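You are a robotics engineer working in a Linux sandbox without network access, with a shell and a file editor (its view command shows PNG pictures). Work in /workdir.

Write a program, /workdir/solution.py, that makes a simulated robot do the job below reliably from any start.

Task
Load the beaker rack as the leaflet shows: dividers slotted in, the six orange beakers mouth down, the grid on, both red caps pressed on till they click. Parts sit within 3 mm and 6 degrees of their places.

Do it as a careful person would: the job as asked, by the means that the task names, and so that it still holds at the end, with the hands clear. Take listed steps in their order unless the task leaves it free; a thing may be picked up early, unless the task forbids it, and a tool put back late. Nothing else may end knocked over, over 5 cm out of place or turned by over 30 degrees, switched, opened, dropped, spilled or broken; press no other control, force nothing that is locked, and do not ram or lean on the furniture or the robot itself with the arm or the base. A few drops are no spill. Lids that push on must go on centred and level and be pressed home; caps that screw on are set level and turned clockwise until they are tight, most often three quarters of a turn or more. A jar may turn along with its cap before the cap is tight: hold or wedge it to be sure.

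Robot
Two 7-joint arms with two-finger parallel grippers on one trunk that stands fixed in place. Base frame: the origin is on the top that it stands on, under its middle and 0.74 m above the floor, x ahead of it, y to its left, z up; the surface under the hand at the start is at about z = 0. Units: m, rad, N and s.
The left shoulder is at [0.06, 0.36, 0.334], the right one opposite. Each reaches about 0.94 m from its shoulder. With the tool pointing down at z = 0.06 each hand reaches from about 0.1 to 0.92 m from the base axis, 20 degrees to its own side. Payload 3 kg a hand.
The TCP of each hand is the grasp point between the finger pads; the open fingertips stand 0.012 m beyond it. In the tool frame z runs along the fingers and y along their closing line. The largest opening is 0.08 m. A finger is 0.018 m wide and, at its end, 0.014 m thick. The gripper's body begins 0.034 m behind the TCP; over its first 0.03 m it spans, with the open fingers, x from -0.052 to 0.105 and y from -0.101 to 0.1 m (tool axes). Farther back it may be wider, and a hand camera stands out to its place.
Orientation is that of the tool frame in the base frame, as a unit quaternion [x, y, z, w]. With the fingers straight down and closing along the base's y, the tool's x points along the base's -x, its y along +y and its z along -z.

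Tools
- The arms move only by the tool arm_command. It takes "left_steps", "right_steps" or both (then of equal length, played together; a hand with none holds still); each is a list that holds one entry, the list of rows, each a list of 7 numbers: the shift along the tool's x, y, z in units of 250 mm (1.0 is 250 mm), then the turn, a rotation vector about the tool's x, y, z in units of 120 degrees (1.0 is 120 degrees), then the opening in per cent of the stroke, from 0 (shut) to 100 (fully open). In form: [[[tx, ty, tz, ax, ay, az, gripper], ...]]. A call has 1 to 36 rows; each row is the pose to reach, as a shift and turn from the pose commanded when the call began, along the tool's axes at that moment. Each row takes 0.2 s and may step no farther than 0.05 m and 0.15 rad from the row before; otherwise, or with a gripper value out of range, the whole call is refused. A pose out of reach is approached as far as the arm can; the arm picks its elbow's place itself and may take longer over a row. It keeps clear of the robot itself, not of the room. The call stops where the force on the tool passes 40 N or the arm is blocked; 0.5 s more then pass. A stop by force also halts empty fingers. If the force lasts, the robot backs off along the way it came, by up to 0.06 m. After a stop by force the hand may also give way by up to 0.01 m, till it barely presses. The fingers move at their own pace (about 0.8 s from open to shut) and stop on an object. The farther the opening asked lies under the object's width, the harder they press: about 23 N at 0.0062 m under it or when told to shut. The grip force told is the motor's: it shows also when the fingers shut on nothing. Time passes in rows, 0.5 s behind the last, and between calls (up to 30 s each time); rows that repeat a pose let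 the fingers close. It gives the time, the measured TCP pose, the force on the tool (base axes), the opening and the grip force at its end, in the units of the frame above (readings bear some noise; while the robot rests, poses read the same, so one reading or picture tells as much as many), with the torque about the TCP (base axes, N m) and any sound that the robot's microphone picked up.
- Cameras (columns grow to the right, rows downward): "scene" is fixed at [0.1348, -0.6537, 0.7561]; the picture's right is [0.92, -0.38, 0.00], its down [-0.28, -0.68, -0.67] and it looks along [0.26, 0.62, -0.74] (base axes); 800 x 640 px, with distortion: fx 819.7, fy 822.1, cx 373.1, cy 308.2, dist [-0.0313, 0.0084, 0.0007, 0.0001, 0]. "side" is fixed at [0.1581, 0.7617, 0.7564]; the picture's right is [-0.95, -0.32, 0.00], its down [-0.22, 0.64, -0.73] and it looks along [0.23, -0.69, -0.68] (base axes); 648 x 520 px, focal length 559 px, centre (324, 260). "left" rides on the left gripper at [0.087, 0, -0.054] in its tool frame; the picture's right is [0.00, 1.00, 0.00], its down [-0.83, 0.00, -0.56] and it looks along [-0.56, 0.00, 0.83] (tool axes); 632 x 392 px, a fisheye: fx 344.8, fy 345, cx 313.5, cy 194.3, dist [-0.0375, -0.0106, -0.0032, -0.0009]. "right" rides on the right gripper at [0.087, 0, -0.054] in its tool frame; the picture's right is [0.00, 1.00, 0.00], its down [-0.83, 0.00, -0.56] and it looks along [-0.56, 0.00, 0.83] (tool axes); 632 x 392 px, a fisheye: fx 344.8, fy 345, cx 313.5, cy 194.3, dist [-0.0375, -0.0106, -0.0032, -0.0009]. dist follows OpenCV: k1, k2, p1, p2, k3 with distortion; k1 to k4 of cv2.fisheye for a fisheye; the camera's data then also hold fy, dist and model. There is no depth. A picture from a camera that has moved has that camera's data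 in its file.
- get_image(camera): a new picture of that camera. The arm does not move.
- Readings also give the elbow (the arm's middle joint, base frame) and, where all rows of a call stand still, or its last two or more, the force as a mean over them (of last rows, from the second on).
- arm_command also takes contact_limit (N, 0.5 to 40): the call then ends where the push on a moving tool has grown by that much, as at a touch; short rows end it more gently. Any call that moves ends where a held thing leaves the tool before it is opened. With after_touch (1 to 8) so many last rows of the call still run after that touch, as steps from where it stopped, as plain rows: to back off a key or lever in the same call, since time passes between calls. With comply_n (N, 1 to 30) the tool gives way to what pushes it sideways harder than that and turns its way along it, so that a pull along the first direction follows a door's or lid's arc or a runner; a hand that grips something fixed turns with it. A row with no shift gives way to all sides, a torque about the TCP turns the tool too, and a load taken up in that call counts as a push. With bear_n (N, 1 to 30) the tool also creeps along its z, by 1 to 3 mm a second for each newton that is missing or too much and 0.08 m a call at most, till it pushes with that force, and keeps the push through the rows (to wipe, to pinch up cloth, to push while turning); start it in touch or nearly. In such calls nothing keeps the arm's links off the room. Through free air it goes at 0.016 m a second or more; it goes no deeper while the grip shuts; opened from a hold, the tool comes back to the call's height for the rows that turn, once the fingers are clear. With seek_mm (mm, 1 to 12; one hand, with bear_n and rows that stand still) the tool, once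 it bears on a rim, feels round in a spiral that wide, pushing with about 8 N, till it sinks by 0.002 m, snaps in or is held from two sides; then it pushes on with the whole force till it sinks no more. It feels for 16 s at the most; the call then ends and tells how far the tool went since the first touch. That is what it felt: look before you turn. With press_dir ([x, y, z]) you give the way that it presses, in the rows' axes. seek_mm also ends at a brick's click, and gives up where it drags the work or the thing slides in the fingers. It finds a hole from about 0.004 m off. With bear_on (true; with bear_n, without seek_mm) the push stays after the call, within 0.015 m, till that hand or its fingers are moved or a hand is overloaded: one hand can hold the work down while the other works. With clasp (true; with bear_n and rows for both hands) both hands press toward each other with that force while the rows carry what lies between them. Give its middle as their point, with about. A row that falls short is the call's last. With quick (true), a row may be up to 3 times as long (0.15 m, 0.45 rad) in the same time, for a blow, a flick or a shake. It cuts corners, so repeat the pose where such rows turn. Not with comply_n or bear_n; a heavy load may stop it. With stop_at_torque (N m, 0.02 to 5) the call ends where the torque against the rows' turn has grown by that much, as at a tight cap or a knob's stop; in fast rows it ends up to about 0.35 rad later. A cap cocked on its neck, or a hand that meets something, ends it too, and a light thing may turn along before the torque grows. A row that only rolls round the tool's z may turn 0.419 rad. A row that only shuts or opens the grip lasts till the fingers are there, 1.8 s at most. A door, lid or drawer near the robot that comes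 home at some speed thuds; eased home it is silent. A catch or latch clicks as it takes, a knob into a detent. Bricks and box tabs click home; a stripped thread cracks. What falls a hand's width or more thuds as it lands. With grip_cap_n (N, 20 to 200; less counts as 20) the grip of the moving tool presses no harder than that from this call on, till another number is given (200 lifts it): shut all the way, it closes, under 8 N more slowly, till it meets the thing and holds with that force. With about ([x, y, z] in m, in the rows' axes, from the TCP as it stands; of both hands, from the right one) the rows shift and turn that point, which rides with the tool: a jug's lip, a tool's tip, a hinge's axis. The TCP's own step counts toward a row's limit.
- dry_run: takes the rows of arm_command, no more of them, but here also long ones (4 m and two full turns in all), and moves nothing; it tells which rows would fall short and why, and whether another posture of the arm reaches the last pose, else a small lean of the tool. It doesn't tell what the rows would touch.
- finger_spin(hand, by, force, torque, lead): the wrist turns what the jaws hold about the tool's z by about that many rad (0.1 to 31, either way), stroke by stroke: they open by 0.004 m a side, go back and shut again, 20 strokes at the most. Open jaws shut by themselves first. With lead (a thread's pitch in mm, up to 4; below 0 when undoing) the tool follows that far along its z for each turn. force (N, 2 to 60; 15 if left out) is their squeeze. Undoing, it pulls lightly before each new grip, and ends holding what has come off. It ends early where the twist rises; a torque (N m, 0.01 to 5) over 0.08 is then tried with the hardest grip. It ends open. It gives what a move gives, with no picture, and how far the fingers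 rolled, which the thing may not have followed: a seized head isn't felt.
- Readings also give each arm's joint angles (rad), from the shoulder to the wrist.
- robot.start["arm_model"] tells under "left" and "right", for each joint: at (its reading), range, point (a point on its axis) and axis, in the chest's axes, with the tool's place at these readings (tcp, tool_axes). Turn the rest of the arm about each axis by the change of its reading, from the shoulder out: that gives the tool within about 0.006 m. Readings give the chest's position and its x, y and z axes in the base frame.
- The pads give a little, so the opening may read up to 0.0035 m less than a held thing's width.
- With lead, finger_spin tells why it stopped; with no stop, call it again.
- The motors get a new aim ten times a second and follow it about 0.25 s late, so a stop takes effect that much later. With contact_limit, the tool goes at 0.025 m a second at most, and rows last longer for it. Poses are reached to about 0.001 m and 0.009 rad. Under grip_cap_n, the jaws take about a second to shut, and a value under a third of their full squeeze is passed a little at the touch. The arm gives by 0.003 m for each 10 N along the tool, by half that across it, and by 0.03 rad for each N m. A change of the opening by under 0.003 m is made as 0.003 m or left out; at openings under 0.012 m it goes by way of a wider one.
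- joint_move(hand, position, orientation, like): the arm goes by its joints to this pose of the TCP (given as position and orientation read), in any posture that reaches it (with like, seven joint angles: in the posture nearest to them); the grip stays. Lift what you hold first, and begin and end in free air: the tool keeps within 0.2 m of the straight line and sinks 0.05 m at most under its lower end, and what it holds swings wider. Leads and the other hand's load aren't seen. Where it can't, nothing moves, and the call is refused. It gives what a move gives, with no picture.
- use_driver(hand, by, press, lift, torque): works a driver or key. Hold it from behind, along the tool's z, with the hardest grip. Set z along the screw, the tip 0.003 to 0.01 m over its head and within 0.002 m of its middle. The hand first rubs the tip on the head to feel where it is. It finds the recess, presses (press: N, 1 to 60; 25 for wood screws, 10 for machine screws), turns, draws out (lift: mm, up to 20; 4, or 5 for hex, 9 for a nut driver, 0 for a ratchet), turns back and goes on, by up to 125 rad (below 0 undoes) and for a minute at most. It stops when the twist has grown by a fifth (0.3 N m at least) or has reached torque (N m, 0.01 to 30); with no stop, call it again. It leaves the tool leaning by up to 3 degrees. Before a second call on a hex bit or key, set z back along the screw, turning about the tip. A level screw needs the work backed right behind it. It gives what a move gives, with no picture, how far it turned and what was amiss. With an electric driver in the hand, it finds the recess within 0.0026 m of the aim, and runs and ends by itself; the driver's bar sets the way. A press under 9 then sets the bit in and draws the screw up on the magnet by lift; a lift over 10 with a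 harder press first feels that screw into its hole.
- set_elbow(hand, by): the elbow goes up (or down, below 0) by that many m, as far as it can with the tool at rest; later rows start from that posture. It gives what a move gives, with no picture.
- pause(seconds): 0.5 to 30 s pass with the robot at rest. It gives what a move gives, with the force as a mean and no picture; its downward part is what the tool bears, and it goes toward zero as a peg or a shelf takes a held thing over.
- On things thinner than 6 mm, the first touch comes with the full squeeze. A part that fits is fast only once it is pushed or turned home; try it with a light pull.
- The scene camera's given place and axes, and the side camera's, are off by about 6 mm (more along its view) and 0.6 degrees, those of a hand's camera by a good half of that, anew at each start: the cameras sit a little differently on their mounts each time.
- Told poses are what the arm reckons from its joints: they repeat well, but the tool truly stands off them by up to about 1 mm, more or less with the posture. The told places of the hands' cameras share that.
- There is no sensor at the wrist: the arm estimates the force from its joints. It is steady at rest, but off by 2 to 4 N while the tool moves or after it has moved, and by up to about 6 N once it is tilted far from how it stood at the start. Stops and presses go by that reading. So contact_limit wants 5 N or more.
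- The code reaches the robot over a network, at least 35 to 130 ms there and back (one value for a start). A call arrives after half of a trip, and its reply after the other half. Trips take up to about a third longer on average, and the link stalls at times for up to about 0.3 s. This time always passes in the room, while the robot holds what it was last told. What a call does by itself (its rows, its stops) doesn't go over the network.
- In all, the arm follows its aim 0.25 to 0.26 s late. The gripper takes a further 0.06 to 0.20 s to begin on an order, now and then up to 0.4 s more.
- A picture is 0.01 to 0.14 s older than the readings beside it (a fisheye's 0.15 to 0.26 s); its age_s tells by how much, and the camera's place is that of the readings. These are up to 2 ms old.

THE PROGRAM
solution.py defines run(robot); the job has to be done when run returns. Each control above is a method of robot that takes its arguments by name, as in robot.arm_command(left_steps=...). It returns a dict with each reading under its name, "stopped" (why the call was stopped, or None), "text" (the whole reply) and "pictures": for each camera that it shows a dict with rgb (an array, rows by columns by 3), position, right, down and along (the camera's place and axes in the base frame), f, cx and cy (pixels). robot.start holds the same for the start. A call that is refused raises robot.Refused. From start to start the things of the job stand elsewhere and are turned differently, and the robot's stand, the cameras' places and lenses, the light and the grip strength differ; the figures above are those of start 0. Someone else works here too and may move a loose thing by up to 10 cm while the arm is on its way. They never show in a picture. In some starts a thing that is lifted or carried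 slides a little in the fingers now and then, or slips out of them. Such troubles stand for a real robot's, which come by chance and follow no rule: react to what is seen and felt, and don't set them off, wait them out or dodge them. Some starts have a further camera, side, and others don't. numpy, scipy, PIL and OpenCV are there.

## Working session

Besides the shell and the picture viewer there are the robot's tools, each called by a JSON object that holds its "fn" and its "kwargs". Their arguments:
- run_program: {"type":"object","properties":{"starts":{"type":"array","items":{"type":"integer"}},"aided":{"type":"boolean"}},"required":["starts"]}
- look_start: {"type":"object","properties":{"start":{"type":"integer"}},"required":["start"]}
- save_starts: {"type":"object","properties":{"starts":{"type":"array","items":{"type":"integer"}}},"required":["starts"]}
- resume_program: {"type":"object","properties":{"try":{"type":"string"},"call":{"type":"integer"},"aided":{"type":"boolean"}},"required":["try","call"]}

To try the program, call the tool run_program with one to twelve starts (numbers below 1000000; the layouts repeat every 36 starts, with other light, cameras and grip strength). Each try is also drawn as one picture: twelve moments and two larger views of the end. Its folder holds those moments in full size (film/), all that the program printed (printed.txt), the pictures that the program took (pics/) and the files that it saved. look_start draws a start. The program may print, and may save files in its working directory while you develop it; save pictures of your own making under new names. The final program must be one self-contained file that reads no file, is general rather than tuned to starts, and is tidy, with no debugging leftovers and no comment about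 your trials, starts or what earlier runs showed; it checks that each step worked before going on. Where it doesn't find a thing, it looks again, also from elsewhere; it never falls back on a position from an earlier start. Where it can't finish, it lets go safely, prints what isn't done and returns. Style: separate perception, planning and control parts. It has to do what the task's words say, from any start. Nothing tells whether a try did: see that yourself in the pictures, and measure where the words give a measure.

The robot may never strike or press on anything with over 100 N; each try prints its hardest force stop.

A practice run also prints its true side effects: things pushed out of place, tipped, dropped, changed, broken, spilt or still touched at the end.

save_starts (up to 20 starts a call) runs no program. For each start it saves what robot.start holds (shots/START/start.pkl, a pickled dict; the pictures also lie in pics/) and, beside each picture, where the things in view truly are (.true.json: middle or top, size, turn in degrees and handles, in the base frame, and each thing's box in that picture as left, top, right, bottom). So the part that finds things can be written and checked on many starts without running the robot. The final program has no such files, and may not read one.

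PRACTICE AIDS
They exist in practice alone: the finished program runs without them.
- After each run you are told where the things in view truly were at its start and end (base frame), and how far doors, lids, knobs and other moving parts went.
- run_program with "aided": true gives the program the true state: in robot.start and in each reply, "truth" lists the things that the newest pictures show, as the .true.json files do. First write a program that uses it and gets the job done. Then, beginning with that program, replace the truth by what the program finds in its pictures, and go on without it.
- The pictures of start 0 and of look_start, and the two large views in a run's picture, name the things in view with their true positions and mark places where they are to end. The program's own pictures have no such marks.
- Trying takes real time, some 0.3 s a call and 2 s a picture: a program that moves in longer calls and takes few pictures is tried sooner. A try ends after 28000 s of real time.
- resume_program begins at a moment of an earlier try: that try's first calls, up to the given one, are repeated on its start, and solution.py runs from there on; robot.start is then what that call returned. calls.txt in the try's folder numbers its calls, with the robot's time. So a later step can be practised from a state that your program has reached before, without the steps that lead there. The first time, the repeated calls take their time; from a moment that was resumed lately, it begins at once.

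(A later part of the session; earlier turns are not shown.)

```bash
cd /workdir; sed -n 400,700p src/30_perception.py
```

```text
    def __init__(self, colour, views, outline, known, backdrop, table):
        self.views, self.low = views, np.r_[outline.min(0), 0]
        high = np.r_[outline.max(0), self.HEIGHT]
        self.cell = max(0.003, (np.prod(high - self.low) / 6e5) ** (1 / 3))
        axes = [np.arange(low, top, self.cell) for low, top in zip(self.low, high)]
        self.points = np.stack(np.meshgrid(*axes, indexing="ij"), -1)
        solids = backdrop + [solid for thing in known for solid in thing.solids]
        alike = backdrop + [solid.grown(0.002) for thing in known if thing.shape.colour == colour
                            for solid in thing.solids]
        self.room = np.minimum(nearest(self.points.reshape(-1, 1, 3), solids).reshape(self.points.shape[:3]), axes[2])
        self.images = []
        for view in views:
            coloured, foreign = view.colours[colour], (view.depth(alike) < 2) | (view.depth([table]) > 2)
            if colour == "pale":        # a face in the shade is as dark as the mat, but it has windows
                dark = view.colours["dark"]
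                foreign |= (dark > 0) & (morph(morph(dark, cv2.MORPH_OPEN, 19), cv2.MORPH_DILATE, 7) > 0)
                coloured = morph(morph(coloured + dark, cv2.MORPH_OPEN, 3), cv2.MORPH_CLOSE, 11)
            telling = view.clear([]) * (1 - coloured * foreign)
            self.images.append(np.dstack([telling * (2 * coloured - 1), telling, view.depth(solids)]))

    def evidence(self, points):
        """For each view and point: 1 where it has the colour, -1 where another, 0 where it cannot tell."""
        for view, image in zip(self.views, self.images):
            votes, telling, depth = sample(image, view.project(points)).transpose(2, 0, 1)
            in_front = np.linalg.norm(points - view.eye, axis=2) < depth + 0.003
            yield votes * in_front, telling * in_front

    def score(self, shape, poses):
        """How much of the colour the shape covers at the poses, if it rests on something there."""
        skin = np.random.default_rng(0).permutation(shape.skin)[:100]
        points = carried(0.95 * skin + 0.05 * shape.middle, poses)
        squeeze = np.linalg.inv(np.cov(shape.skin.T))
        total = 0
        for view, (votes, _) in zip(self.views, self.evidence(points)):
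            sights = unit(((view.eye - points.mean(1))[:, None] @ poses[:, :3, :3])[:, 0])
            breadth = np.sqrt((sights @ squeeze * sights).sum(1) / np.linalg.eigvalsh(squeeze)[-1])
            total = total + votes.mean(1) * (0.25 + 0.75 * breadth)
        cells = (points - self.low).transpose(2, 0, 1) / self.cell
        room = ndimage.map_coordinates(self.room, cells, order=1, mode="nearest")
        sunk = np.maximum(-points[..., 2].min(1), 0)
        return total / len(self.views) - 30 * sunk - 15 * np.maximum(room.min(1) - 0.006, 0)

    def candidates(self, shape, spot, most=4):
        """For the largest patches near the spot, the pose in which the shape covers most of the colour."""
        votes, telling = np.sum(list(self.evidence(self.points.reshape(len(self.points), -1, 3))), axis=0)
        agreed = (votes > 0.6 * np.maximum(telling, 0.6 * len(self.views))).reshape(self.room.shape)
        labels, _ = ndimage.label(agreed & (self.room < 0.06), np.ones((3, 3, 3)))
        closeness = 1 / (1 + (np.linalg.norm((self.points - spot)[..., :2], axis=-1) / 0.12) ** 2)
        sizes = np.bincount(labels.flat, closeness.flat)[1:]
        random = np.random.default_rng(0)
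        for label in 1 + np.argsort(-sizes)[:most]:
            middles = random.choice(self.points[labels == label], 8000)
            turned = Rotation.random(len(middles), rng=random)
            for scale in np.geomspace(1, 0.06, 12):
                poses = np.tile(np.eye(4), (len(middles), 1, 1))
                poses[:, :3, :3], poses[:, :3, 3] = turned.as_matrix(), middles - turned.apply(shape.middle)
                scores = self.score(shape, poses)
                best = np.repeat(np.argsort(-scores)[:50], 50)
                steps = scale * random.normal(size=(len(best), 6)) * random.random((len(best), 1))
                middles = middles[best] + 0.02 * steps[:, :3]
                turned = Rotation.from_rotvec(0.3 * steps[:, 3:]) * turned[best]
            if scores.max() > 0.05:
                yield Thing(shape, poses[scores.argmax()], scores.max())


def settle(guess, views, blockers):
    """Fit a thing that may lie in any way; which end is which is decided by its edges."""
    shape = guess.shape
    spread = np.array([*TUMBLED[:5], FIXED if shape.round else TUMBLED[5]])

    def fit(frame):
        return Fit(Thing(shape, frame @ pose(-shape.middle)), views, spread, blockers, frame)

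    rests = [pose(rotation=guess.pose[:3, :3]) @ turn(X, angle) for angle in (0, math.pi)]
    if shape is CAP:
        rests += [np.eye(4), turn(X, math.pi)]
        rests += [turn(Z, angle * DEGREE) @ turn(X, math.pi / 2) for angle in range(0, 360, 30)]
    fits = [fit(pose(guess.middle) @ rest) for rest in rests]
    sweeps = [(0, 1, 2)] if shape.round else [(0, 1, 2), (1, 2, 3), (0, 2, 4)]
    best = plainest([one.refine(windows=WIDE_WINDOWS) for one in fits]
                    + [one.search(*sweep) for one in fits for sweep in sweeps])
    for k, jolt in enumerate(np.random.default_rng(0).normal(size=(16, 6)) * spread):
        if 0.4 < best.support < 0.8:
            frame = best.pose @ pose(shape.middle) @ twist(jolt) @ turn(X, math.pi * (k % 4 == 3))
            best = plainest([best, fit(frame).refine(windows=WIDE_WINDOWS)])
    if shape.mark:
        over = Thing(shape, best.pose @ overturn(shape.waist))
        if marked(over, views, blockers) > marked(best, views, blockers):
            best = fit(over.pose @ pose(shape.middle)).refine()
    if shape.round:
        best.pose = levelled(best.pose)
    best.pose[2, 3] += max(0, -0.001 - best.skin[:, 2].min())
    return best


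def marked(thing, views, blockers):
    """How much of a thing's mark the views show where it should be, less how much they do not."""
    mark = Thing(thing.shape.mark.shape, thing.pose @ thing.shape.mark.pose)
    seen = Fit(mark, views, [0.0005] * 3 + [FIXED] * 3, blockers).refine(windows=(2, 1.5))
    note("  mark", seen.count, seen.support)  #DEV
    return seen.count * (seen.support - 0.33)


def in_hand(load, views, tool, spread, blockers=()):
    """Fit a held thing, whose pose is in the tool frame; it can slide and swing between the pads."""
    sighting = Fit(Thing(load.shape, tool @ load.pose), views, spread, blockers, tool).search(0, 2, 4)
    sighting.pose = inverse(tool) @ sighting.pose
    return sighting


def clings(load, view, blockers):
    """Whether a thing that was let go still hangs on one of the fingers."""
    seen = Fit(Thing(load.shape, view.tool @ load.pose), [view], CLINGING, blockers, view.tool).search(0, 1, 2)
    note("  clings", round(seen.support, 2), seen.count)  #DEV
    return plain(seen, 0.45)


class Bench:
    """What is known to be where."""

    PARTS_HEIGHT = 0.118

    def __init__(self, fixed):
        self.fixed = fixed
        self.table = WORKSPACE
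        self.bare = np.empty((0, 3))
        self.leaflets = []
        self.rack = self.stand = None
        self.loose = []
        self.seated = {}
        self.unknown_height = 0.28

    def part(self, place):
        return Thing(place.shape, self.rack.pose @ self.seated.get(place, place.pose))

    def things(self, *without):
        """All known things but the given things and the parts in the given places."""
        things = [thing for thing in (self.rack, self.stand, *self.loose) if thing and thing not in without]
        return things + [self.part(place) for place in self.seated if place not in without]

    def tall(self):
        return self.fixed + [solid for leaflet in self.leaflets for solid in leaflet.solids]

    def solids(self, *without):
        return self.tall() + [solid for thing in self.things(*without) for solid in thing.solids]

    def height(self):
        """The height over which a hand passes clear of all but the tall things."""
        return max(self.PARTS_HEIGHT, self.unknown_height, *(thing.skin[:, 2].max() for thing in self.loose))

    def backdrop(self):
        """The robot's bases and the leaflets' faces, whose prints must not be taken for parts."""
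        return grown(self.fixed + [leaflet.solids[0] for leaflet in self.leaflets], 0.004)

    def vacant(self, shape):
        return [place for place in PLACES if place.shape is shape and place not in self.seated]

    def lying(self, shape):
        return [thing for thing in self.loose if thing.shape is shape]

    def missing(self, shape):
        return len(self.vacant(shape)) - len(self.lying(shape))

    def on_rack(self, thing):
        return (np.abs(apply(inverse(self.rack.pose), thing.skin)[:, :2]) < RACK_INSIDE).all(1).any()

    def misplacement(self, place):
        """How far a seated part is from its place: sideways, and in height."""
        error = (self.seated[place] - place.pose)[:3, 3]
        return np.hypot(*error[:2]), abs(error[2])

    def unseat(self, place):
        """Count a seated part among the loose things again, and give it."""
        self.loose.append(self.part(place))
        del self.seated[place]
        return self.loose[-1]

    def replace(self, old, new=None):
        self.loose = [thing for thing in self.loose if thing is not old] + ([new] if new else [])

    @contextlib.contextmanager
    def supposing(self, old, new):
        self.replace(old, new)
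        yield
        self.replace(new, old)

    def admit(self, sightings, least=0.62):
        """Take in the plain sightings of missing things that are not known already."""
        for sighting in sorted(sightings, key=lambda s: -s.support):
            alike = [thing for thing in self.things() if thing.shape.colour == sighting.shape.colour]
            if plain(sighting, least) and self.missing(sighting.shape) > 0 and not any(map(sighting.overlaps, alike)):
                self.loose.append(sighting)

    def plan(self, views, cell):
        return Plan(views, self.table, self.backdrop(), cell)

    def read_table(self, views):
        """Find the table's outline, its bare places and the leaflets that stand on it."""
        plan = Plan(views, WORKSPACE, cell=0.008)
        labels, _ = ndimage.label(ndimage.binary_opening(plan.share("table", 0)[0] > 0.6, iterations=2))
        top = plan.points[(labels > 0) & (np.bincount(labels.flat)[labels] * plan.cell ** 2 > 0.015)]
        if not len(top):
            raise Setback("the table is not in sight")
        self.table = cv2.convexHull(np.float32(top[:, :2]))[:, 0]
        plan = Plan(views, self.table, cell=0.008)
        plan.within[np.abs(plan.points[..., 0] - self.table[:, 0].max() + 0.2) > 0.1] = 0
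        self.leaflets = []
        for guess in plan.candidates(LEAFLET, [turn(Z, angle * DEGREE) for angle in range(-12, 13, 3)], 0.45, 4):
            leaflet = locate(guess, views, (0.03, 0.06, 0.003, FIXED, 0.02, 0.06))
            if plain(leaflet, 0.4) and all(gap(leaflet.pose, other.pose)[0] > 0.35 for other in self.leaflets):
                self.leaflets.append(leaflet)

    def read_bare(self, views):
        """Note the places where something could be set down, were no part in the way."""
        plan = self.plan(views, 0.008)
        bare = np.max([coloured for coloured, _ in plan.layers("table", 0)], axis=0) > 0.5
        for thing in self.loose:
            bare |= footprint(thing.solids, plan.points, 0.002) < 0.03
        room = ndimage.distance_transform_edt(np.pad(bare * plan.within, 1))[1:-1, 1:-1] * plan.cell
        self.bare = plan.points[::4, ::4][room[::4, ::4] > 0.05]

    def guess_rack(self, views):
        guesses = self.plan(views, 0.005).candidates(RACK, turns(RACK), 0.2, 1)
        return guesses[0] if guesses else None

    def read_rack(self, views, blockers=()):
        """Follow a small slide of the rack; tell whether the views show it there."""
        rack = locate(self.rack, views, SLID, self.solids(self.rack) + list(blockers))
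        note("  rack", rack.count, round(rack.support, 2), between(self.rack.pose, rack.pose))  #DEV
        steady = np.all(np.less(gap(rack.pose, self.rack.pose), (0.001, 0.01)))
        if rack.count >= 100 and rack.support >= (0.45 if steady else 0.6):
            self.rack = rack
        return self.rack is rack

    def read_stand(self, views):
        """Find the stand and the dividers in its slots."""
        best = (0, None, [])
        for guess in self.plan(views, 0.005).candidates(STAND, turns(STAND), 0.25, 3):
            for quarter in (0, math.pi / 2):
                stand = locate(Thing(STAND, guess.pose @ turn(Z, quarter)), views, (0.02, 0.02, *SLID[2:5], 0.14))
                if plain(stand, 0.4):
                    dividers = self._slotted(stand, views)
                    mark = stand.support + sum(plain(divider, 0.62) for divider in dividers)
                    best = max(best, (mark, stand, dividers), key=lambda entry: entry[0])
        if best[1] and not any(best[1].overlaps(thing) for thing in self.things(self.stand)):
            self.stand = best[1]
            self.admit(best[2])

    @staticmethod
    def _slotted(stand, views):
        """Sightings for the stand's slots: the long divider where it fits best, and short ones."""
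        long, short = ([locate(Thing(shape, stand.pose @ shift(0, y, STAND_TOP)), views, (0.01, 0.01, *SLID[2:]))
                        for y in STAND_SLOTS] for shape in DIVIDERS)
        lead = [first.support - second.support for first, second in zip(long, short)]
        return [long[k] if lead[k] >= max(*lead, -0.17) else short[k] for k in range(len(lead))]

    def read_upright(self, shape, views):
        """Look for missing things of a shape that stand as they did at first."""
        if self.missing(shape) > 0 and shape in DIVIDERS:
            self.read_stand(views)
        elif self.missing(shape) > 0:
            plan = self.plan(views, 0.003 if shape.round else 0.004)
            guesses = plan.candidates(shape, turns(shape), 0.3, len(self.vacant(shape)) + 3)
            blockers = self.backdrop() + self.solids(*self.lying(shape))
            self.admit(locate(guess, views, ROUGH, blockers) for guess in guesses if not self.on_rack(guess))

    def forget_moved(self, views):
        """Forget the loose beakers and caps whose places lack their colour; give what was forgotten."""
        moved = []
        for thing, view in itertools.product(self.loose, views):
            if thing.shape.round and thing not in moved and np.linalg.norm(view.eye - thing.middle) < 0.42:
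                core = (3 * thing.skin + thing.middle) / 4
                shown = view.shows(core, grown(self.solids(thing), 0.003))
                if shown.mean() > 0.6 and view.tint(thing.shape.colour, core[shown]).mean() < 0.55:
                    moved.append(thing)
        self.loose = [thing for thing in self.loose if thing not in moved]
        return moved

    def suspects(self, shape, views, spot):
        """Sightings of what may be things of a shape, in any pose round the spot; the plainest come first."""
        low, high = self.table.min(0) - 0.08, self.table.max(0) + 0.08
        table = Solid.box((low[0], high[0]), (low[1], high[1]), (-0.01, 0))
        outline = np.clip(rectangle(0.25, 0.25, *spot[:2]), low, high)
        traces = Traces(shape.colour, views, outline, self.things(), self.backdrop(), table)
        found = [settle(guess, views, self.solids()) for guess in traces.candidates(shape, spot)]
        found = [sighting for sighting in found if traces.score(shape, sighting.pose[None])[0] > 0.03]
        return sorted(found, key=lambda sighting: -sighting.support ** 2 * sighting.count)

    def read_seat(self, place, views, noise):
        """Follow a seated part that has shifted by more than the noise; tell whether the views show it."""
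        spread = (0.005, 0.005, FIXED if place.shape is BEAKER else 0.002, 0.002, 0.002, 0.03)
        part = self.part(place)
        seen = locate(part, views, spread, self.solids(place))
        note("  seat", PLACES.index(place), seen.count, round(seen.support, 2), between(self.rack.pose @ place.pose, seen.pose))  #DEV
        if plain(seen) and gap(part.pose, seen.pose)[0] > noise:
            self.seated[place] = inverse(self.rack.pose) @ seen.pose
        return plain(seen)
```

```bash
cd /workdir; cat src/60_job.py
```

```text
# =============================================================================
# The job
# =============================================================================

SETBACKS_PER_KIND = 14
STEPS_PER_KIND = 40
FAR, CLOSE = 0.32, 0.22
SEARCH_HEIGHT = 0.19
TOUR = [(x, y, 0) for x in (0.2, 0.45) for y in (-0.3, 0, 0.3)]
SLIDING = (0.003, 0.0005, 0.006, 0.005, 0.05, 0.01)
ASKEW = (0.008, 0.002, 0.01, 0.06, 0.12, 0.04)
SEAT_SHIFT, SEAT_RISE = 0.0018, 0.003
STRAIGHTENINGS = 3
REFUSALS = 3
DISTURBED = 0.005
NEARLY = 0.004
JAMMED = 0.009


class Job:
    """The steps of the job, each with its check."""

    def __init__(self, robot):
        link = Link(robot)
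        self.hands = {side: Hand(link, side) for side in SIDES}
        arms = {side: hand.arm for side, hand in self.hands.items()}
        self.bench = Bench(fixed_solids([arm.shoulder for arm in arms.values()]))
        self.pilot = Pilot(self.hands, self.bench)
        self.planner = Planner(arms, self.bench)
        self.lost = {}          # for each shape, where one of its things was last known
        self.unclicked = 0
        self.straightened = []
        self.attempt = None     # the arm and the pose of its tool in the step under way

    def run(self):
        self.persist(self.survey, 2)
        for shape in ORDER:
            self.persist(lambda: self.load(shape), SETBACKS_PER_KIND)
        self.persist(self.finish, 3)

    def persist(self, step, patience):
        """Do the step, and begin it again after setbacks."""
        for _ in range(patience + 1):
            try:
                return step()
            except Loss as loss:
                self.lose(loss.thing)
                reason = loss
            except Setback as setback:
                if self.attempt:
                    self.planner.shun(*self.attempt)
                reason = setback
            note("SETBACK", reason, *[h.pose[:3, 3] * 1000 for h in self.hands.values() if not self.pilot.parked(h)])  #DEV
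            self.attempt = None
        raise GiveUp(reason)

    def lose(self, thing):
        self.bench.replace(thing)
        self.lost[thing.shape] = thing.middle * (1, 1, 0)

    def load(self, shape):
        """Bring all things of a shape into their places."""
        for _ in range(STEPS_PER_KIND):
            snapshot(self)  #DEV
            crooked = self.crooked(shape)
            if not crooked and not self.bench.vacant(shape):
                return
            self.regain()
            holder = next((hand for hand in self.hands.values() if hand.load), None)
            if holder:
                self.deliver(holder)
            elif self.bench.missing(shape) > 0:
                self.search(shape)
            elif crooked:
                self.straighten(crooked[0])
            else:
                self.fetch(shape)
            self.attempt = None
        raise GiveUp(f"there is no getting on with the {shape.name}")

    def crooked(self, shape):
        """The places of the seated beakers that should be shifted a little."""
        return [place for place in self.bench.seated if place.shape is shape is BEAKER
                and self.bench.misplacement(place)[0] > SEAT_SHIFT and self.straightened.count(place) < STRAIGHTENINGS]

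    def regain(self):
        """Bring both hands into free air, wherever the last step left them."""
        for hand in self.hands.values():
            if not hand.load and hand.asked < hand.width:
                hand.grip(min(STROKE, hand.width + 0.008))
            self.pilot.withdraw(hand)

    def finish(self):
        self.regain()
        for hand in self.hands.values():
            self.pilot.park(hand)

    def let_go(self):
        """Set what is held down, if possible where it was taken, and clear the bench."""
        for hand in self.hands.values():
            if hand.load:
                down = shift(z=-hand.held().skin[:, 2].min()) @ hand.pose
                with contextlib.suppress(Impasse):
                    self.pilot.park(self.pilot.other(hand))
                    self.pilot.withdraw(hand)
                    self.pilot.travel(hand, self.pilot.above(hand, hand.load.source))
                    down = hand.load.source
                hand.feel(down)
                hand.release(min(STROKE, hand.width + 0.01))
        self.finish()

    # ---- finding things ---------------------------------------------------------

    def survey(self):
        """Find the table, the rack and the parts, and calibrate both cameras on the rack."""
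        bench, pilot, views = self.bench, self.pilot, []
        for hand in self.hands.values():
            hand.slide(shift(z=max(0, 0.36 - hand.pose[2, 3])) @ hand.pose)
        for hand in self.hands.values():
            pilot.park(pilot.other(hand))
            y = 0.2 * np.sign(hand.arm.shoulder[1])
            views += [pilot.look_from(hand, gaze((x, y, 0), 0, 30 * DEGREE, 0.45)) for x in (0.46, 0.27)]
        bench.read_table(views)
        bench.unknown_height = 0
        bench.rack = bench.guess_rack(views)
        if bench.rack is None:
            raise Setback("the rack is not in sight")
        for hand in reversed(self.hands.values()):
            self.calibrate(hand)
        bench.read_table(views)
        for shape in ORDER:
            bench.read_upright(shape, views)
        bench.read_bare(views)
        note("survey", *bench.things(), len(bench.bare), len(bench.leaflets))  #DEV

    def calibrate(self, hand):
        bench, pilot = self.bench, self.pilot
        pilot.park(pilot.other(hand))
        options = vantages(pilot.airspace(hand), bench.rack.pose[:3, 3] + 0.02 * Z, 0.24)
        views = []
        for count in (6, 4, 4) if len(options) else ():
            chosen = spread_out(options, hand.arm, count)
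            options = options[[not (option == chosen).all((1, 2)).any() for option in options]]
            views += pilot.tour(hand, chosen)
            rack = calibrate(hand.camera, views, bench.rack)
            if rack:
                bench.rack = rack
                note("cal", hand.side, bench.rack, between(CAMERA_MOUNT, hand.camera.mount), len(views))  #DEV
                return
        raise Setback(f"the {hand.side} camera cannot be calibrated on the rack")

    def review(self, views):
        """Keep up with beakers and caps that have been moved."""
        for thing in self.bench.forget_moved(views):
            note("moved", thing)  #DEV
            self.lose(thing)
        if BEAKER in self.lost and not any(hand.load for hand in self.hands.values()):
            self.bench.read_upright(BEAKER, views)

    def search(self, shape):
        """Look for missing things: first where one was last known, then all over the table."""
        bench, pilot = self.bench, self.pilot
        first = self.lost.get(shape, bench.rack.middle)
        others = sorted([bench.rack.middle, *np.array(TOUR)], key=lambda spot: np.linalg.norm(spot - first))
        for spot in [first, *others]:
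            spot = np.clip(spot, (0.15, -0.4, 0.03), (0.5, 0.45, 0.03))
            bench.unknown_height = SEARCH_HEIGHT
            hand = pilot.onlooker(spot, FAR)
            points = spot + np.c_[circle(0.09), np.zeros(40)]
            views = pilot.look_at(hand, points, bench.solids(), FAR, 4)
            bench.unknown_height = 0
            if not views:
                continue
            bench.read_rack(views)
            self.review(views)
            if shape is BEAKER or shape not in self.lost:
                bench.read_upright(shape, views)
            if bench.missing(shape) > 0:
                self.pursue(shape, views, spot)
            note("search", spot * 1000, *bench.lying(shape))  #DEV
            if bench.missing(shape) <= 0:
                return
        raise GiveUp(f"a {shape.name} is nowhere to be seen")

    def pursue(self, shape, views, spot):
        """Go close to whatever may be a missing thing, and take it in if it is one."""
        bench, pilot, tried = self.bench, self.pilot, []
        for guess in bench.suspects(shape, views, spot):
            note("suspect", guess, guess.count)  #DEV
            if bench.missing(shape) > 0 and plain(guess, 0.5) and not any(map(guess.overlaps, tried)):
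                tried.append(guess)
                bench.unknown_height = guess.skin[:, 2].max()
                close = pilot.look_at(pilot.onlooker(guess.middle, CLOSE), guess.skin, bench.solids(), CLOSE, 3)
                bench.unknown_height = 0
                seen = settle(guess, close + views * (not shape.round), bench.solids())
                note("  close", seen, seen.count)  #DEV
                bench.admit([seen], 0.68)

    def find_rack(self, hand):
        """Look at the rack from several sides; tell whether it has been moved more than a little."""
        bench = self.bench
        views = self.pilot.look_at(hand, bench.rack.skin, bench.tall(), FAR, 3)
        if bench.read_rack(views):
            return False
        before = bench.rack
        for guess in [before, *bench.plan(views, 0.005).candidates(RACK, turns(RACK), 0.1, 2)]:
            yaw = heading(before.pose) + wrap(heading(guess.pose) - heading(before.pose), math.pi)
            guess = Thing(RACK, shift(*guess.pose[:2, 3], 0.002) @ turn(Z, yaw))
            bench.rack = guess
            bench.rack = locate(guess, views, (0.025, 0.025, 0.003, 0.03, 0.03, 0.15), bench.solids(guess))
            if plain(bench.rack):
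                return True
        bench.rack = before
        raise Setback("the rack is not where it was")

    # ---- taking things ----------------------------------------------------------

    def fetch(self, shape):
        move = self.planner.next_move(shape)
        if move is None:
            self.draw_out(shape)
            return
        note("move", round(move.mark, 2), "place" if move.place else "partner" if move.partner else "relay")  #DEV
        self.pick(move.take, ROUGH)

    def draw_out(self, shape):
        """Press lightly on a thing that is hemmed in, draw it into the open, and count it as lost there."""
        pilot = self.pilot
        drag = next(filter(None, map(self.planner.drag, self.bench.lying(shape))), None)
        if drag is None:
            raise GiveUp(f"no hand can take the {shape.name} where it lies")
        note("drag", drag.side, drag.thing, tw(drag.tool), drag.way * 1000)  #DEV
        hand, self.attempt = self.hands[drag.side], (drag.side, drag.tool)
        pilot.park(pilot.other(hand))
        hand.clasp(shape)
        pilot.travel(hand, pilot.above(hand, drag.tool))
        try:
            hand.feel(shift(z=0.012) @ drag.tool)
            hand.feel(shift(z=-0.006) @ drag.tool, 5, 0.002)
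            hand.follow(line(hand.pose, pose(drag.way) @ hand.pose, 0.004), bear_n=4)
            note("  dragged", tw(hand.pose), hand.reading("ft_force"))  #DEV
        finally:
            self.lose(drag.thing)
        pilot.withdraw(hand)

    def pick(self, take, spread):
        """Look closely at a thing and grip it, unless something new is seen next to it."""
        bench, pilot = self.bench, self.pilot
        thing, shape, grip, hand = take.thing, take.thing.shape, take.grip, self.hands[take.side]
        load = Load(shape, inverse(grip.tool), width=grip.width, usual=grip in usual_grips(shape))
        self.attempt = hand.side, thing.pose @ take.tool
        top = pilot.above(hand, thing.pose @ take.tool, load)
        pilot.park(pilot.other(hand))
        hand.grip(STROKE)
        views = pilot.look_at(hand, thing.skin, bench.solids(thing), CLOSE, 1, [top])
        views.append(pilot.look_from(hand, top))
        seen = locate(thing, views, spread, bench.solids(thing))
        note("pick", hand.side, seen, "moved", between(thing.pose, seen.pose), "grip", tw(grip.tool))  #DEV
        if not plain(seen) or not shape.round and np.abs(seen.skin - thing.skin).max() > DISTURBED:
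            raise Loss(thing)
        bench.replace(thing, seen)
        known = list(bench.loose)
        self.review(views)
        newcomers = [other for other in bench.loose if other not in known and gap(other.pose, seen.pose)[0] < 0.18]
        if newcomers or seen not in bench.loose:
            return

        tool = seen.pose @ take.tool
        hand.grip(grip.taking)
        for back in (BACK_OFF, 0.004 * grip.graze):
            touched = hand.feel(backed_off(tool, back))
            self.confirm(hand, seen)
            if touched and gap(hand.pose, tool)[0] > NEARLY:
                raise Setback(f"the fingers met something on their way to the {shape.name}")
        if grip.graze:
            hand.feel(backed_off(tool, -0.001), stride=0.001)
        hand.clasp(shape)
        note("gripped", hand.width, hand.reading("finger_force"))  #DEV
        if not -grip.play < hand.width - grip.width < 0.003 or hand.width < grip.width / 2:
            self.planner.shun(*self.attempt)
            raise Loss(seen)
        load.pose = twist(untwist(inverse(hand.pose) @ tool) * (1, 0, 1, 0, 1, 0)) @ load.pose
        load.source, load.taken = hand.pose, Thing(shape, load.pose)
        hand.load = load
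        bench.replace(seen)
        if shape not in DIVIDERS:
            load.first = in_hand(load.taken, [hand.snap()], hand.pose, SLIDING)

    def confirm(self, hand, thing):
        """Make sure that the thing has stayed where it is being reached for."""
        seen = locate(thing, [hand.snap()], NEAR, self.bench.solids(thing))
        note("  confirm", seen.count, round(seen.support, 2), between(thing.pose, seen.pose))  #DEV
        if seen.count >= 20 and seen.support < (0.55 if seen.count > 300 else 0.3):
            raise Loss(thing)

    # ---- leaving things ---------------------------------------------------------

    def deliver(self, hand):
        planner, load = self.planner, hand.load
        grip = load.grip
        takes = [Take(hand.side, hand.held(), grip)]
        if load.refusals >= REFUSALS:
            move = planner.relay(takes) if load.shape.round else planner.shelving(takes)
        else:
            move = (planner.seating(takes) if load.usual else None) or planner.roundabout(takes)
        if move is None:
            self.put_back(hand)
            return
        self.attempt = hand.side, move.goal @ grip.tool
        if move.place:
            self.seat(hand, move)
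        elif move.partner:
            self.hand_over(hand, move)
        else:
            self.set_down(hand, move.goal @ grip.tool, Thing(load.shape, resting(load.shape, move.goal)))

    def put_back(self, hand):
        source, load = hand.load.source, hand.load
        self.attempt = hand.side, source
        self.set_down(hand, source, Thing(load.shape, source @ load.pose))
        raise Setback(f"the {load.shape.name} can be brought nowhere as it is held")

    def set_down(self, hand, tool, left):
        """Leave the load at this pose of the tool, where it is expected to come to rest as `left`."""
        pilot, width = self.pilot, hand.load.width
        pilot.park(pilot.other(hand))
        pilot.travel(hand, pilot.above(hand, tool))
        note("set down", hand.side, left, tw(tool))  #DEV
        if not hand.feel(backed_off(tool, BACK_OFF)):
            hand.feel(tool, stride=0.004)
        if gap(hand.pose, tool)[0] > (0.012 if left.shape.round else BACK_OFF + 0.02):
            raise Setback(f"the {left.shape.name} met something on its way down")
        self.bench.loose.append(left)
        self.shed(hand, min(STROKE, width + 0.015), left)

    def shed(self, hand, opening, left):
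        """Open the fingers and rise; a beaker that clings to a pad is pushed down to strip it off."""
        load, low = hand.load, hand.pose
        hand.release(opening)
        for dip in (0.004, 0.007) if load.shape is BEAKER else ():
            hand.slide(backed_off(low, BACK_OFF), 0.008)
            if not clings(load, hand.snap(), self.bench.solids(left)):
                break
            hand.feel(backed_off(low, -dip))
        self.pilot.withdraw(hand)

    def measure(self, hand, with_rack):
        """Let the other hand's camera tell how the load sits in the fingers, and where the rack is."""
        bench, pilot, helper = self.bench, self.pilot, self.pilot.other(hand)
        helper.grip(STROKE)
        views = pilot.look_at(helper, hand.held().skin, bench.tall(), CLOSE, 3, aside=True)
        blockers = hand.arm.solids(hand.angles, hand.width, 0.001)
        swung = [Thing(hand.load.shape, turn(Y, angle) @ hand.load.pose) for angle in (0, 0.2, -0.2, 0.4, -0.4)]
        seen = plainest(in_hand(guess, views, hand.pose, ASKEW, blockers + bench.solids()) for guess in swung)
        note("measured", len(views), seen.count, round(seen.support, 2), between(hand.load.pose, seen.pose, np.eye(4)))  #DEV
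        if not plain(seen, 0.62):
            return False
        hand.load.pose, hand.load.first = seen.pose, None
        return not with_rack or bench.read_rack(views, hand.solids(0.003))

    def hand_over(self, hand, move):
        pilot, taker, grip, shape = self.pilot, self.pilot.other(hand), move.partner, hand.load.shape
        pilot.park(taker)
        pilot.travel(hand, move.goal @ inverse(hand.load.pose))
        note("handover", hand.side, tw(move.goal), tw(grip.tool))  #DEV
        if not self.measure(hand, False):
            raise hand.load.refused("cannot be made out in the hand")
        hand.slide(move.goal @ inverse(hand.load.pose))
        tool = hand.held().pose @ grip.tool
        taker.grip(grip.taking)
        pilot.travel(taker, tool @ shift(z=-PARTING))
        touched = taker.feel(tool)
        if not touched:
            taker.clasp(shape)
        if touched or not grip.width / 2 < taker.width < grip.width + 0.003:
            taker.grip(grip.taking)
            taker.slide(tool @ shift(z=-PARTING))
            raise hand.load.refused("was missed by the other hand")
        source = hand.load.source @ hand.load.pose @ grip.tool
        hand.release(min(STROKE, hand.width + 0.016))
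        taker.load = Load(shape, inverse(grip.tool), width=grip.width, source=source)
        hand.slide(hand.pose @ shift(z=-PARTING), 0.01)
        pilot.park(hand)

    def seat(self, hand, move):
        """Put the load into its place in the rack."""
        bench, pilot, load, place = self.bench, self.pilot, hand.load, move.place
        seat = inverse(bench.rack.pose) @ move.goal
        mouth = place.mouth - place.pose[2, 3]

        def tool(rise):
            return bench.rack.pose @ shift(z=rise) @ seat @ inverse(load.pose)

        def height():
            return (inverse(bench.rack.pose @ seat) @ hand.held().pose)[2, 3]

        pilot.park(pilot.other(hand))
        pilot.travel(hand, pilot.above(hand, tool(0)))
        doubtful = load.refusals or not load.usual or load.shape in self.lost and load.shape is not BEAKER
        measured = doubtful and load.shape is not CAP and self.measure(hand, True)
        pilot.park(pilot.other(hand))
        views = []
        if not measured and not self.sight(hand, views):
            if self.find_rack(hand):
                return
            pilot.travel(hand, pilot.above(hand, tool(0)))
        if hand.feel(tool(mouth + 0.01)):
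            raise load.refused("met something over the rack")
        if not measured:
            self.sight(hand, views)
        hand.trim(tool(mouth + 0.006))
        hand.clicked = False
        touched = hand.feel(tool(0.001 if place.shape is BEAKER else -0.002), stride=0.003)
        if place.shape is CAP and height() > JAMMED:
            hand.feel(tool(0.004), 16, 0.001)
        note("inserted", hand.side, touched, between(tool(0), hand.pose, bench.rack.pose @ pose((inverse(bench.rack.pose) @ tool(0))[:3, 3])), hand.reading("ft_force"))  #DEV
        if height() > JAMMED:
            raise load.refused("does not go in")
        if place.shape is CAP:
            self.click(hand, tool(-0.015))
        elif place.shape is BEAKER and not touched:
            hand.trim(tool(0.001))
        self.leave(hand, place)

    def straighten(self, place):
        """Lift a seated beaker off the floor and set it in the middle of its cell."""
        bench = self.bench
        self.straightened.append(place)
        takes = self.planner.takes([bench.part(place)], usual_grips(BEAKER), [place])
        note("straighten", PLACES.index(place), len(takes))  #DEV
        if not takes:
            return
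        hand, takes[0].thing = self.hands[takes[0].side], bench.unseat(place)
        self.pick(takes[0], SLID)
        if hand.load:
            error = (bench.part(place).pose - hand.held().pose)[:3, 3] * (1, 1, 0)
            goal = pose(error + 0.001 * Z) @ hand.pose
            hand.slide(shift(z=0.002) @ hand.pose)
            hand.trim(goal)
            self.leave(hand, place)

    def leave(self, hand, place):
        """Let go of the load in its place, and see how it sits."""
        self.bench.seated[place] = place.pose
        self.attempt = None
        self.shed(hand, hand.load.grip.leaving, place)
        if place.shape is CAP and not hand.clicked:
            self.press(hand, place)
        self.inspect(hand, place)

    def sight(self, hand, views):
        """Bring the rack and the load's seat in the fingers up to date from the hand's own camera."""
        load, view = hand.load, hand.snap()
        if load.first and plain(load.first):
            now = in_hand(load.taken, [view], view.tool, SLIDING)
            flow = view.project(apply(view.tool, now.skin)) - view.project(apply(view.tool, load.first.skin))
            note("  load", now.count, round(now.support, 2), between(load.first.pose, now.pose, pose(load.pose[:3, 3])), round(np.abs(flow).max(), 1))  #DEV
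            if plain(now):
                slid = np.abs(flow).max() > 4 or not load.shape.round
                load.pose = now.pose @ inverse(load.first.pose) @ load.taken.pose if slid else load.taken.pose
        views.append(view.past(hand.cargo))
        return self.bench.read_rack(views)

    def press(self, hand, place):
        """Press a cap home with the shut fingertips."""
        hand.clasp(CAP)
        tips = np.array([(x, 0, FINGERTIP) for x in (-0.008, 0, 0.008)]) @ hand.pose[:3, :3].T
        tip = tips[np.argmin(tips[:, 2] - 0.0005 * np.array([0, 1, 0]))]
        tool = pose(apply(self.bench.part(place).pose, CAP_HEIGHT * Z) - tip, hand.pose[:3, :3])
        if not hand.feel(shift(z=0.012) @ tool):
            self.click(hand, shift(z=-0.012) @ tool)
        self.pilot.withdraw(hand)

    @staticmethod
    def click(hand, goal):
        """Push toward the goal, harder each time, until something clicks."""
        for force in (20, 30, 38):
            if not hand.clicked:
                hand.feel(goal, force, 0.001)

    def inspect(self, hand, newest):
        """Check the newest part, and those of its kind before it; what sits badly is loose again."""
        bench, clicked = self.bench, hand.clicked
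        hand.grip(STROKE)
        views = [hand.snap()]
        views += self.pilot.look_at(hand, bench.part(newest).skin, bench.solids(newest), CLOSE, 2, [hand.pose])
        if not bench.read_rack(views):
            self.find_rack(hand)
        if newest.shape is CAP and clicked:
            return
        if not bench.read_seat(newest, views, 0):
            raise Loss(bench.unseat(newest))
        self.unclicked += newest.shape is CAP
        for place in [place for place in bench.seated if place.shape is newest.shape is not CAP]:
            if place is not newest:
                bench.read_seat(place, views, 0.0015)
            aside, rise = bench.misplacement(place)
            if aside > (0.007 if place.shape is BEAKER else SEAT_SHIFT) or rise > SEAT_RISE:
                bench.unseat(place)
                raise Setback(f"a {place.shape.name} does not sit in its place")

    def undone(self):
        """What is left to do, in words."""
        bench = self.bench
        left = [f"{len(bench.vacant(shape))} x {shape.name} not in place" for shape in ORDER if bench.vacant(shape)]
        left += [f"a {place.shape.name} is not in the middle of its place"
                 for place in bench.seated if bench.misplacement(place)[0] > 0.003]
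        return left + [f"{self.unclicked} x cap on its pin without a click"] * (self.unclicked > 0)


def run(robot):
    job = Job(robot)
    try:
        job.run()
    except GiveUp as reason:
        print(f"Stopped: {reason}.")
        with contextlib.suppress(GiveUp):
            job.persist(job.let_go, 2)
    print("Not done: " + "; ".join(job.undone()) if job.undone() else "The rack is loaded.")
```

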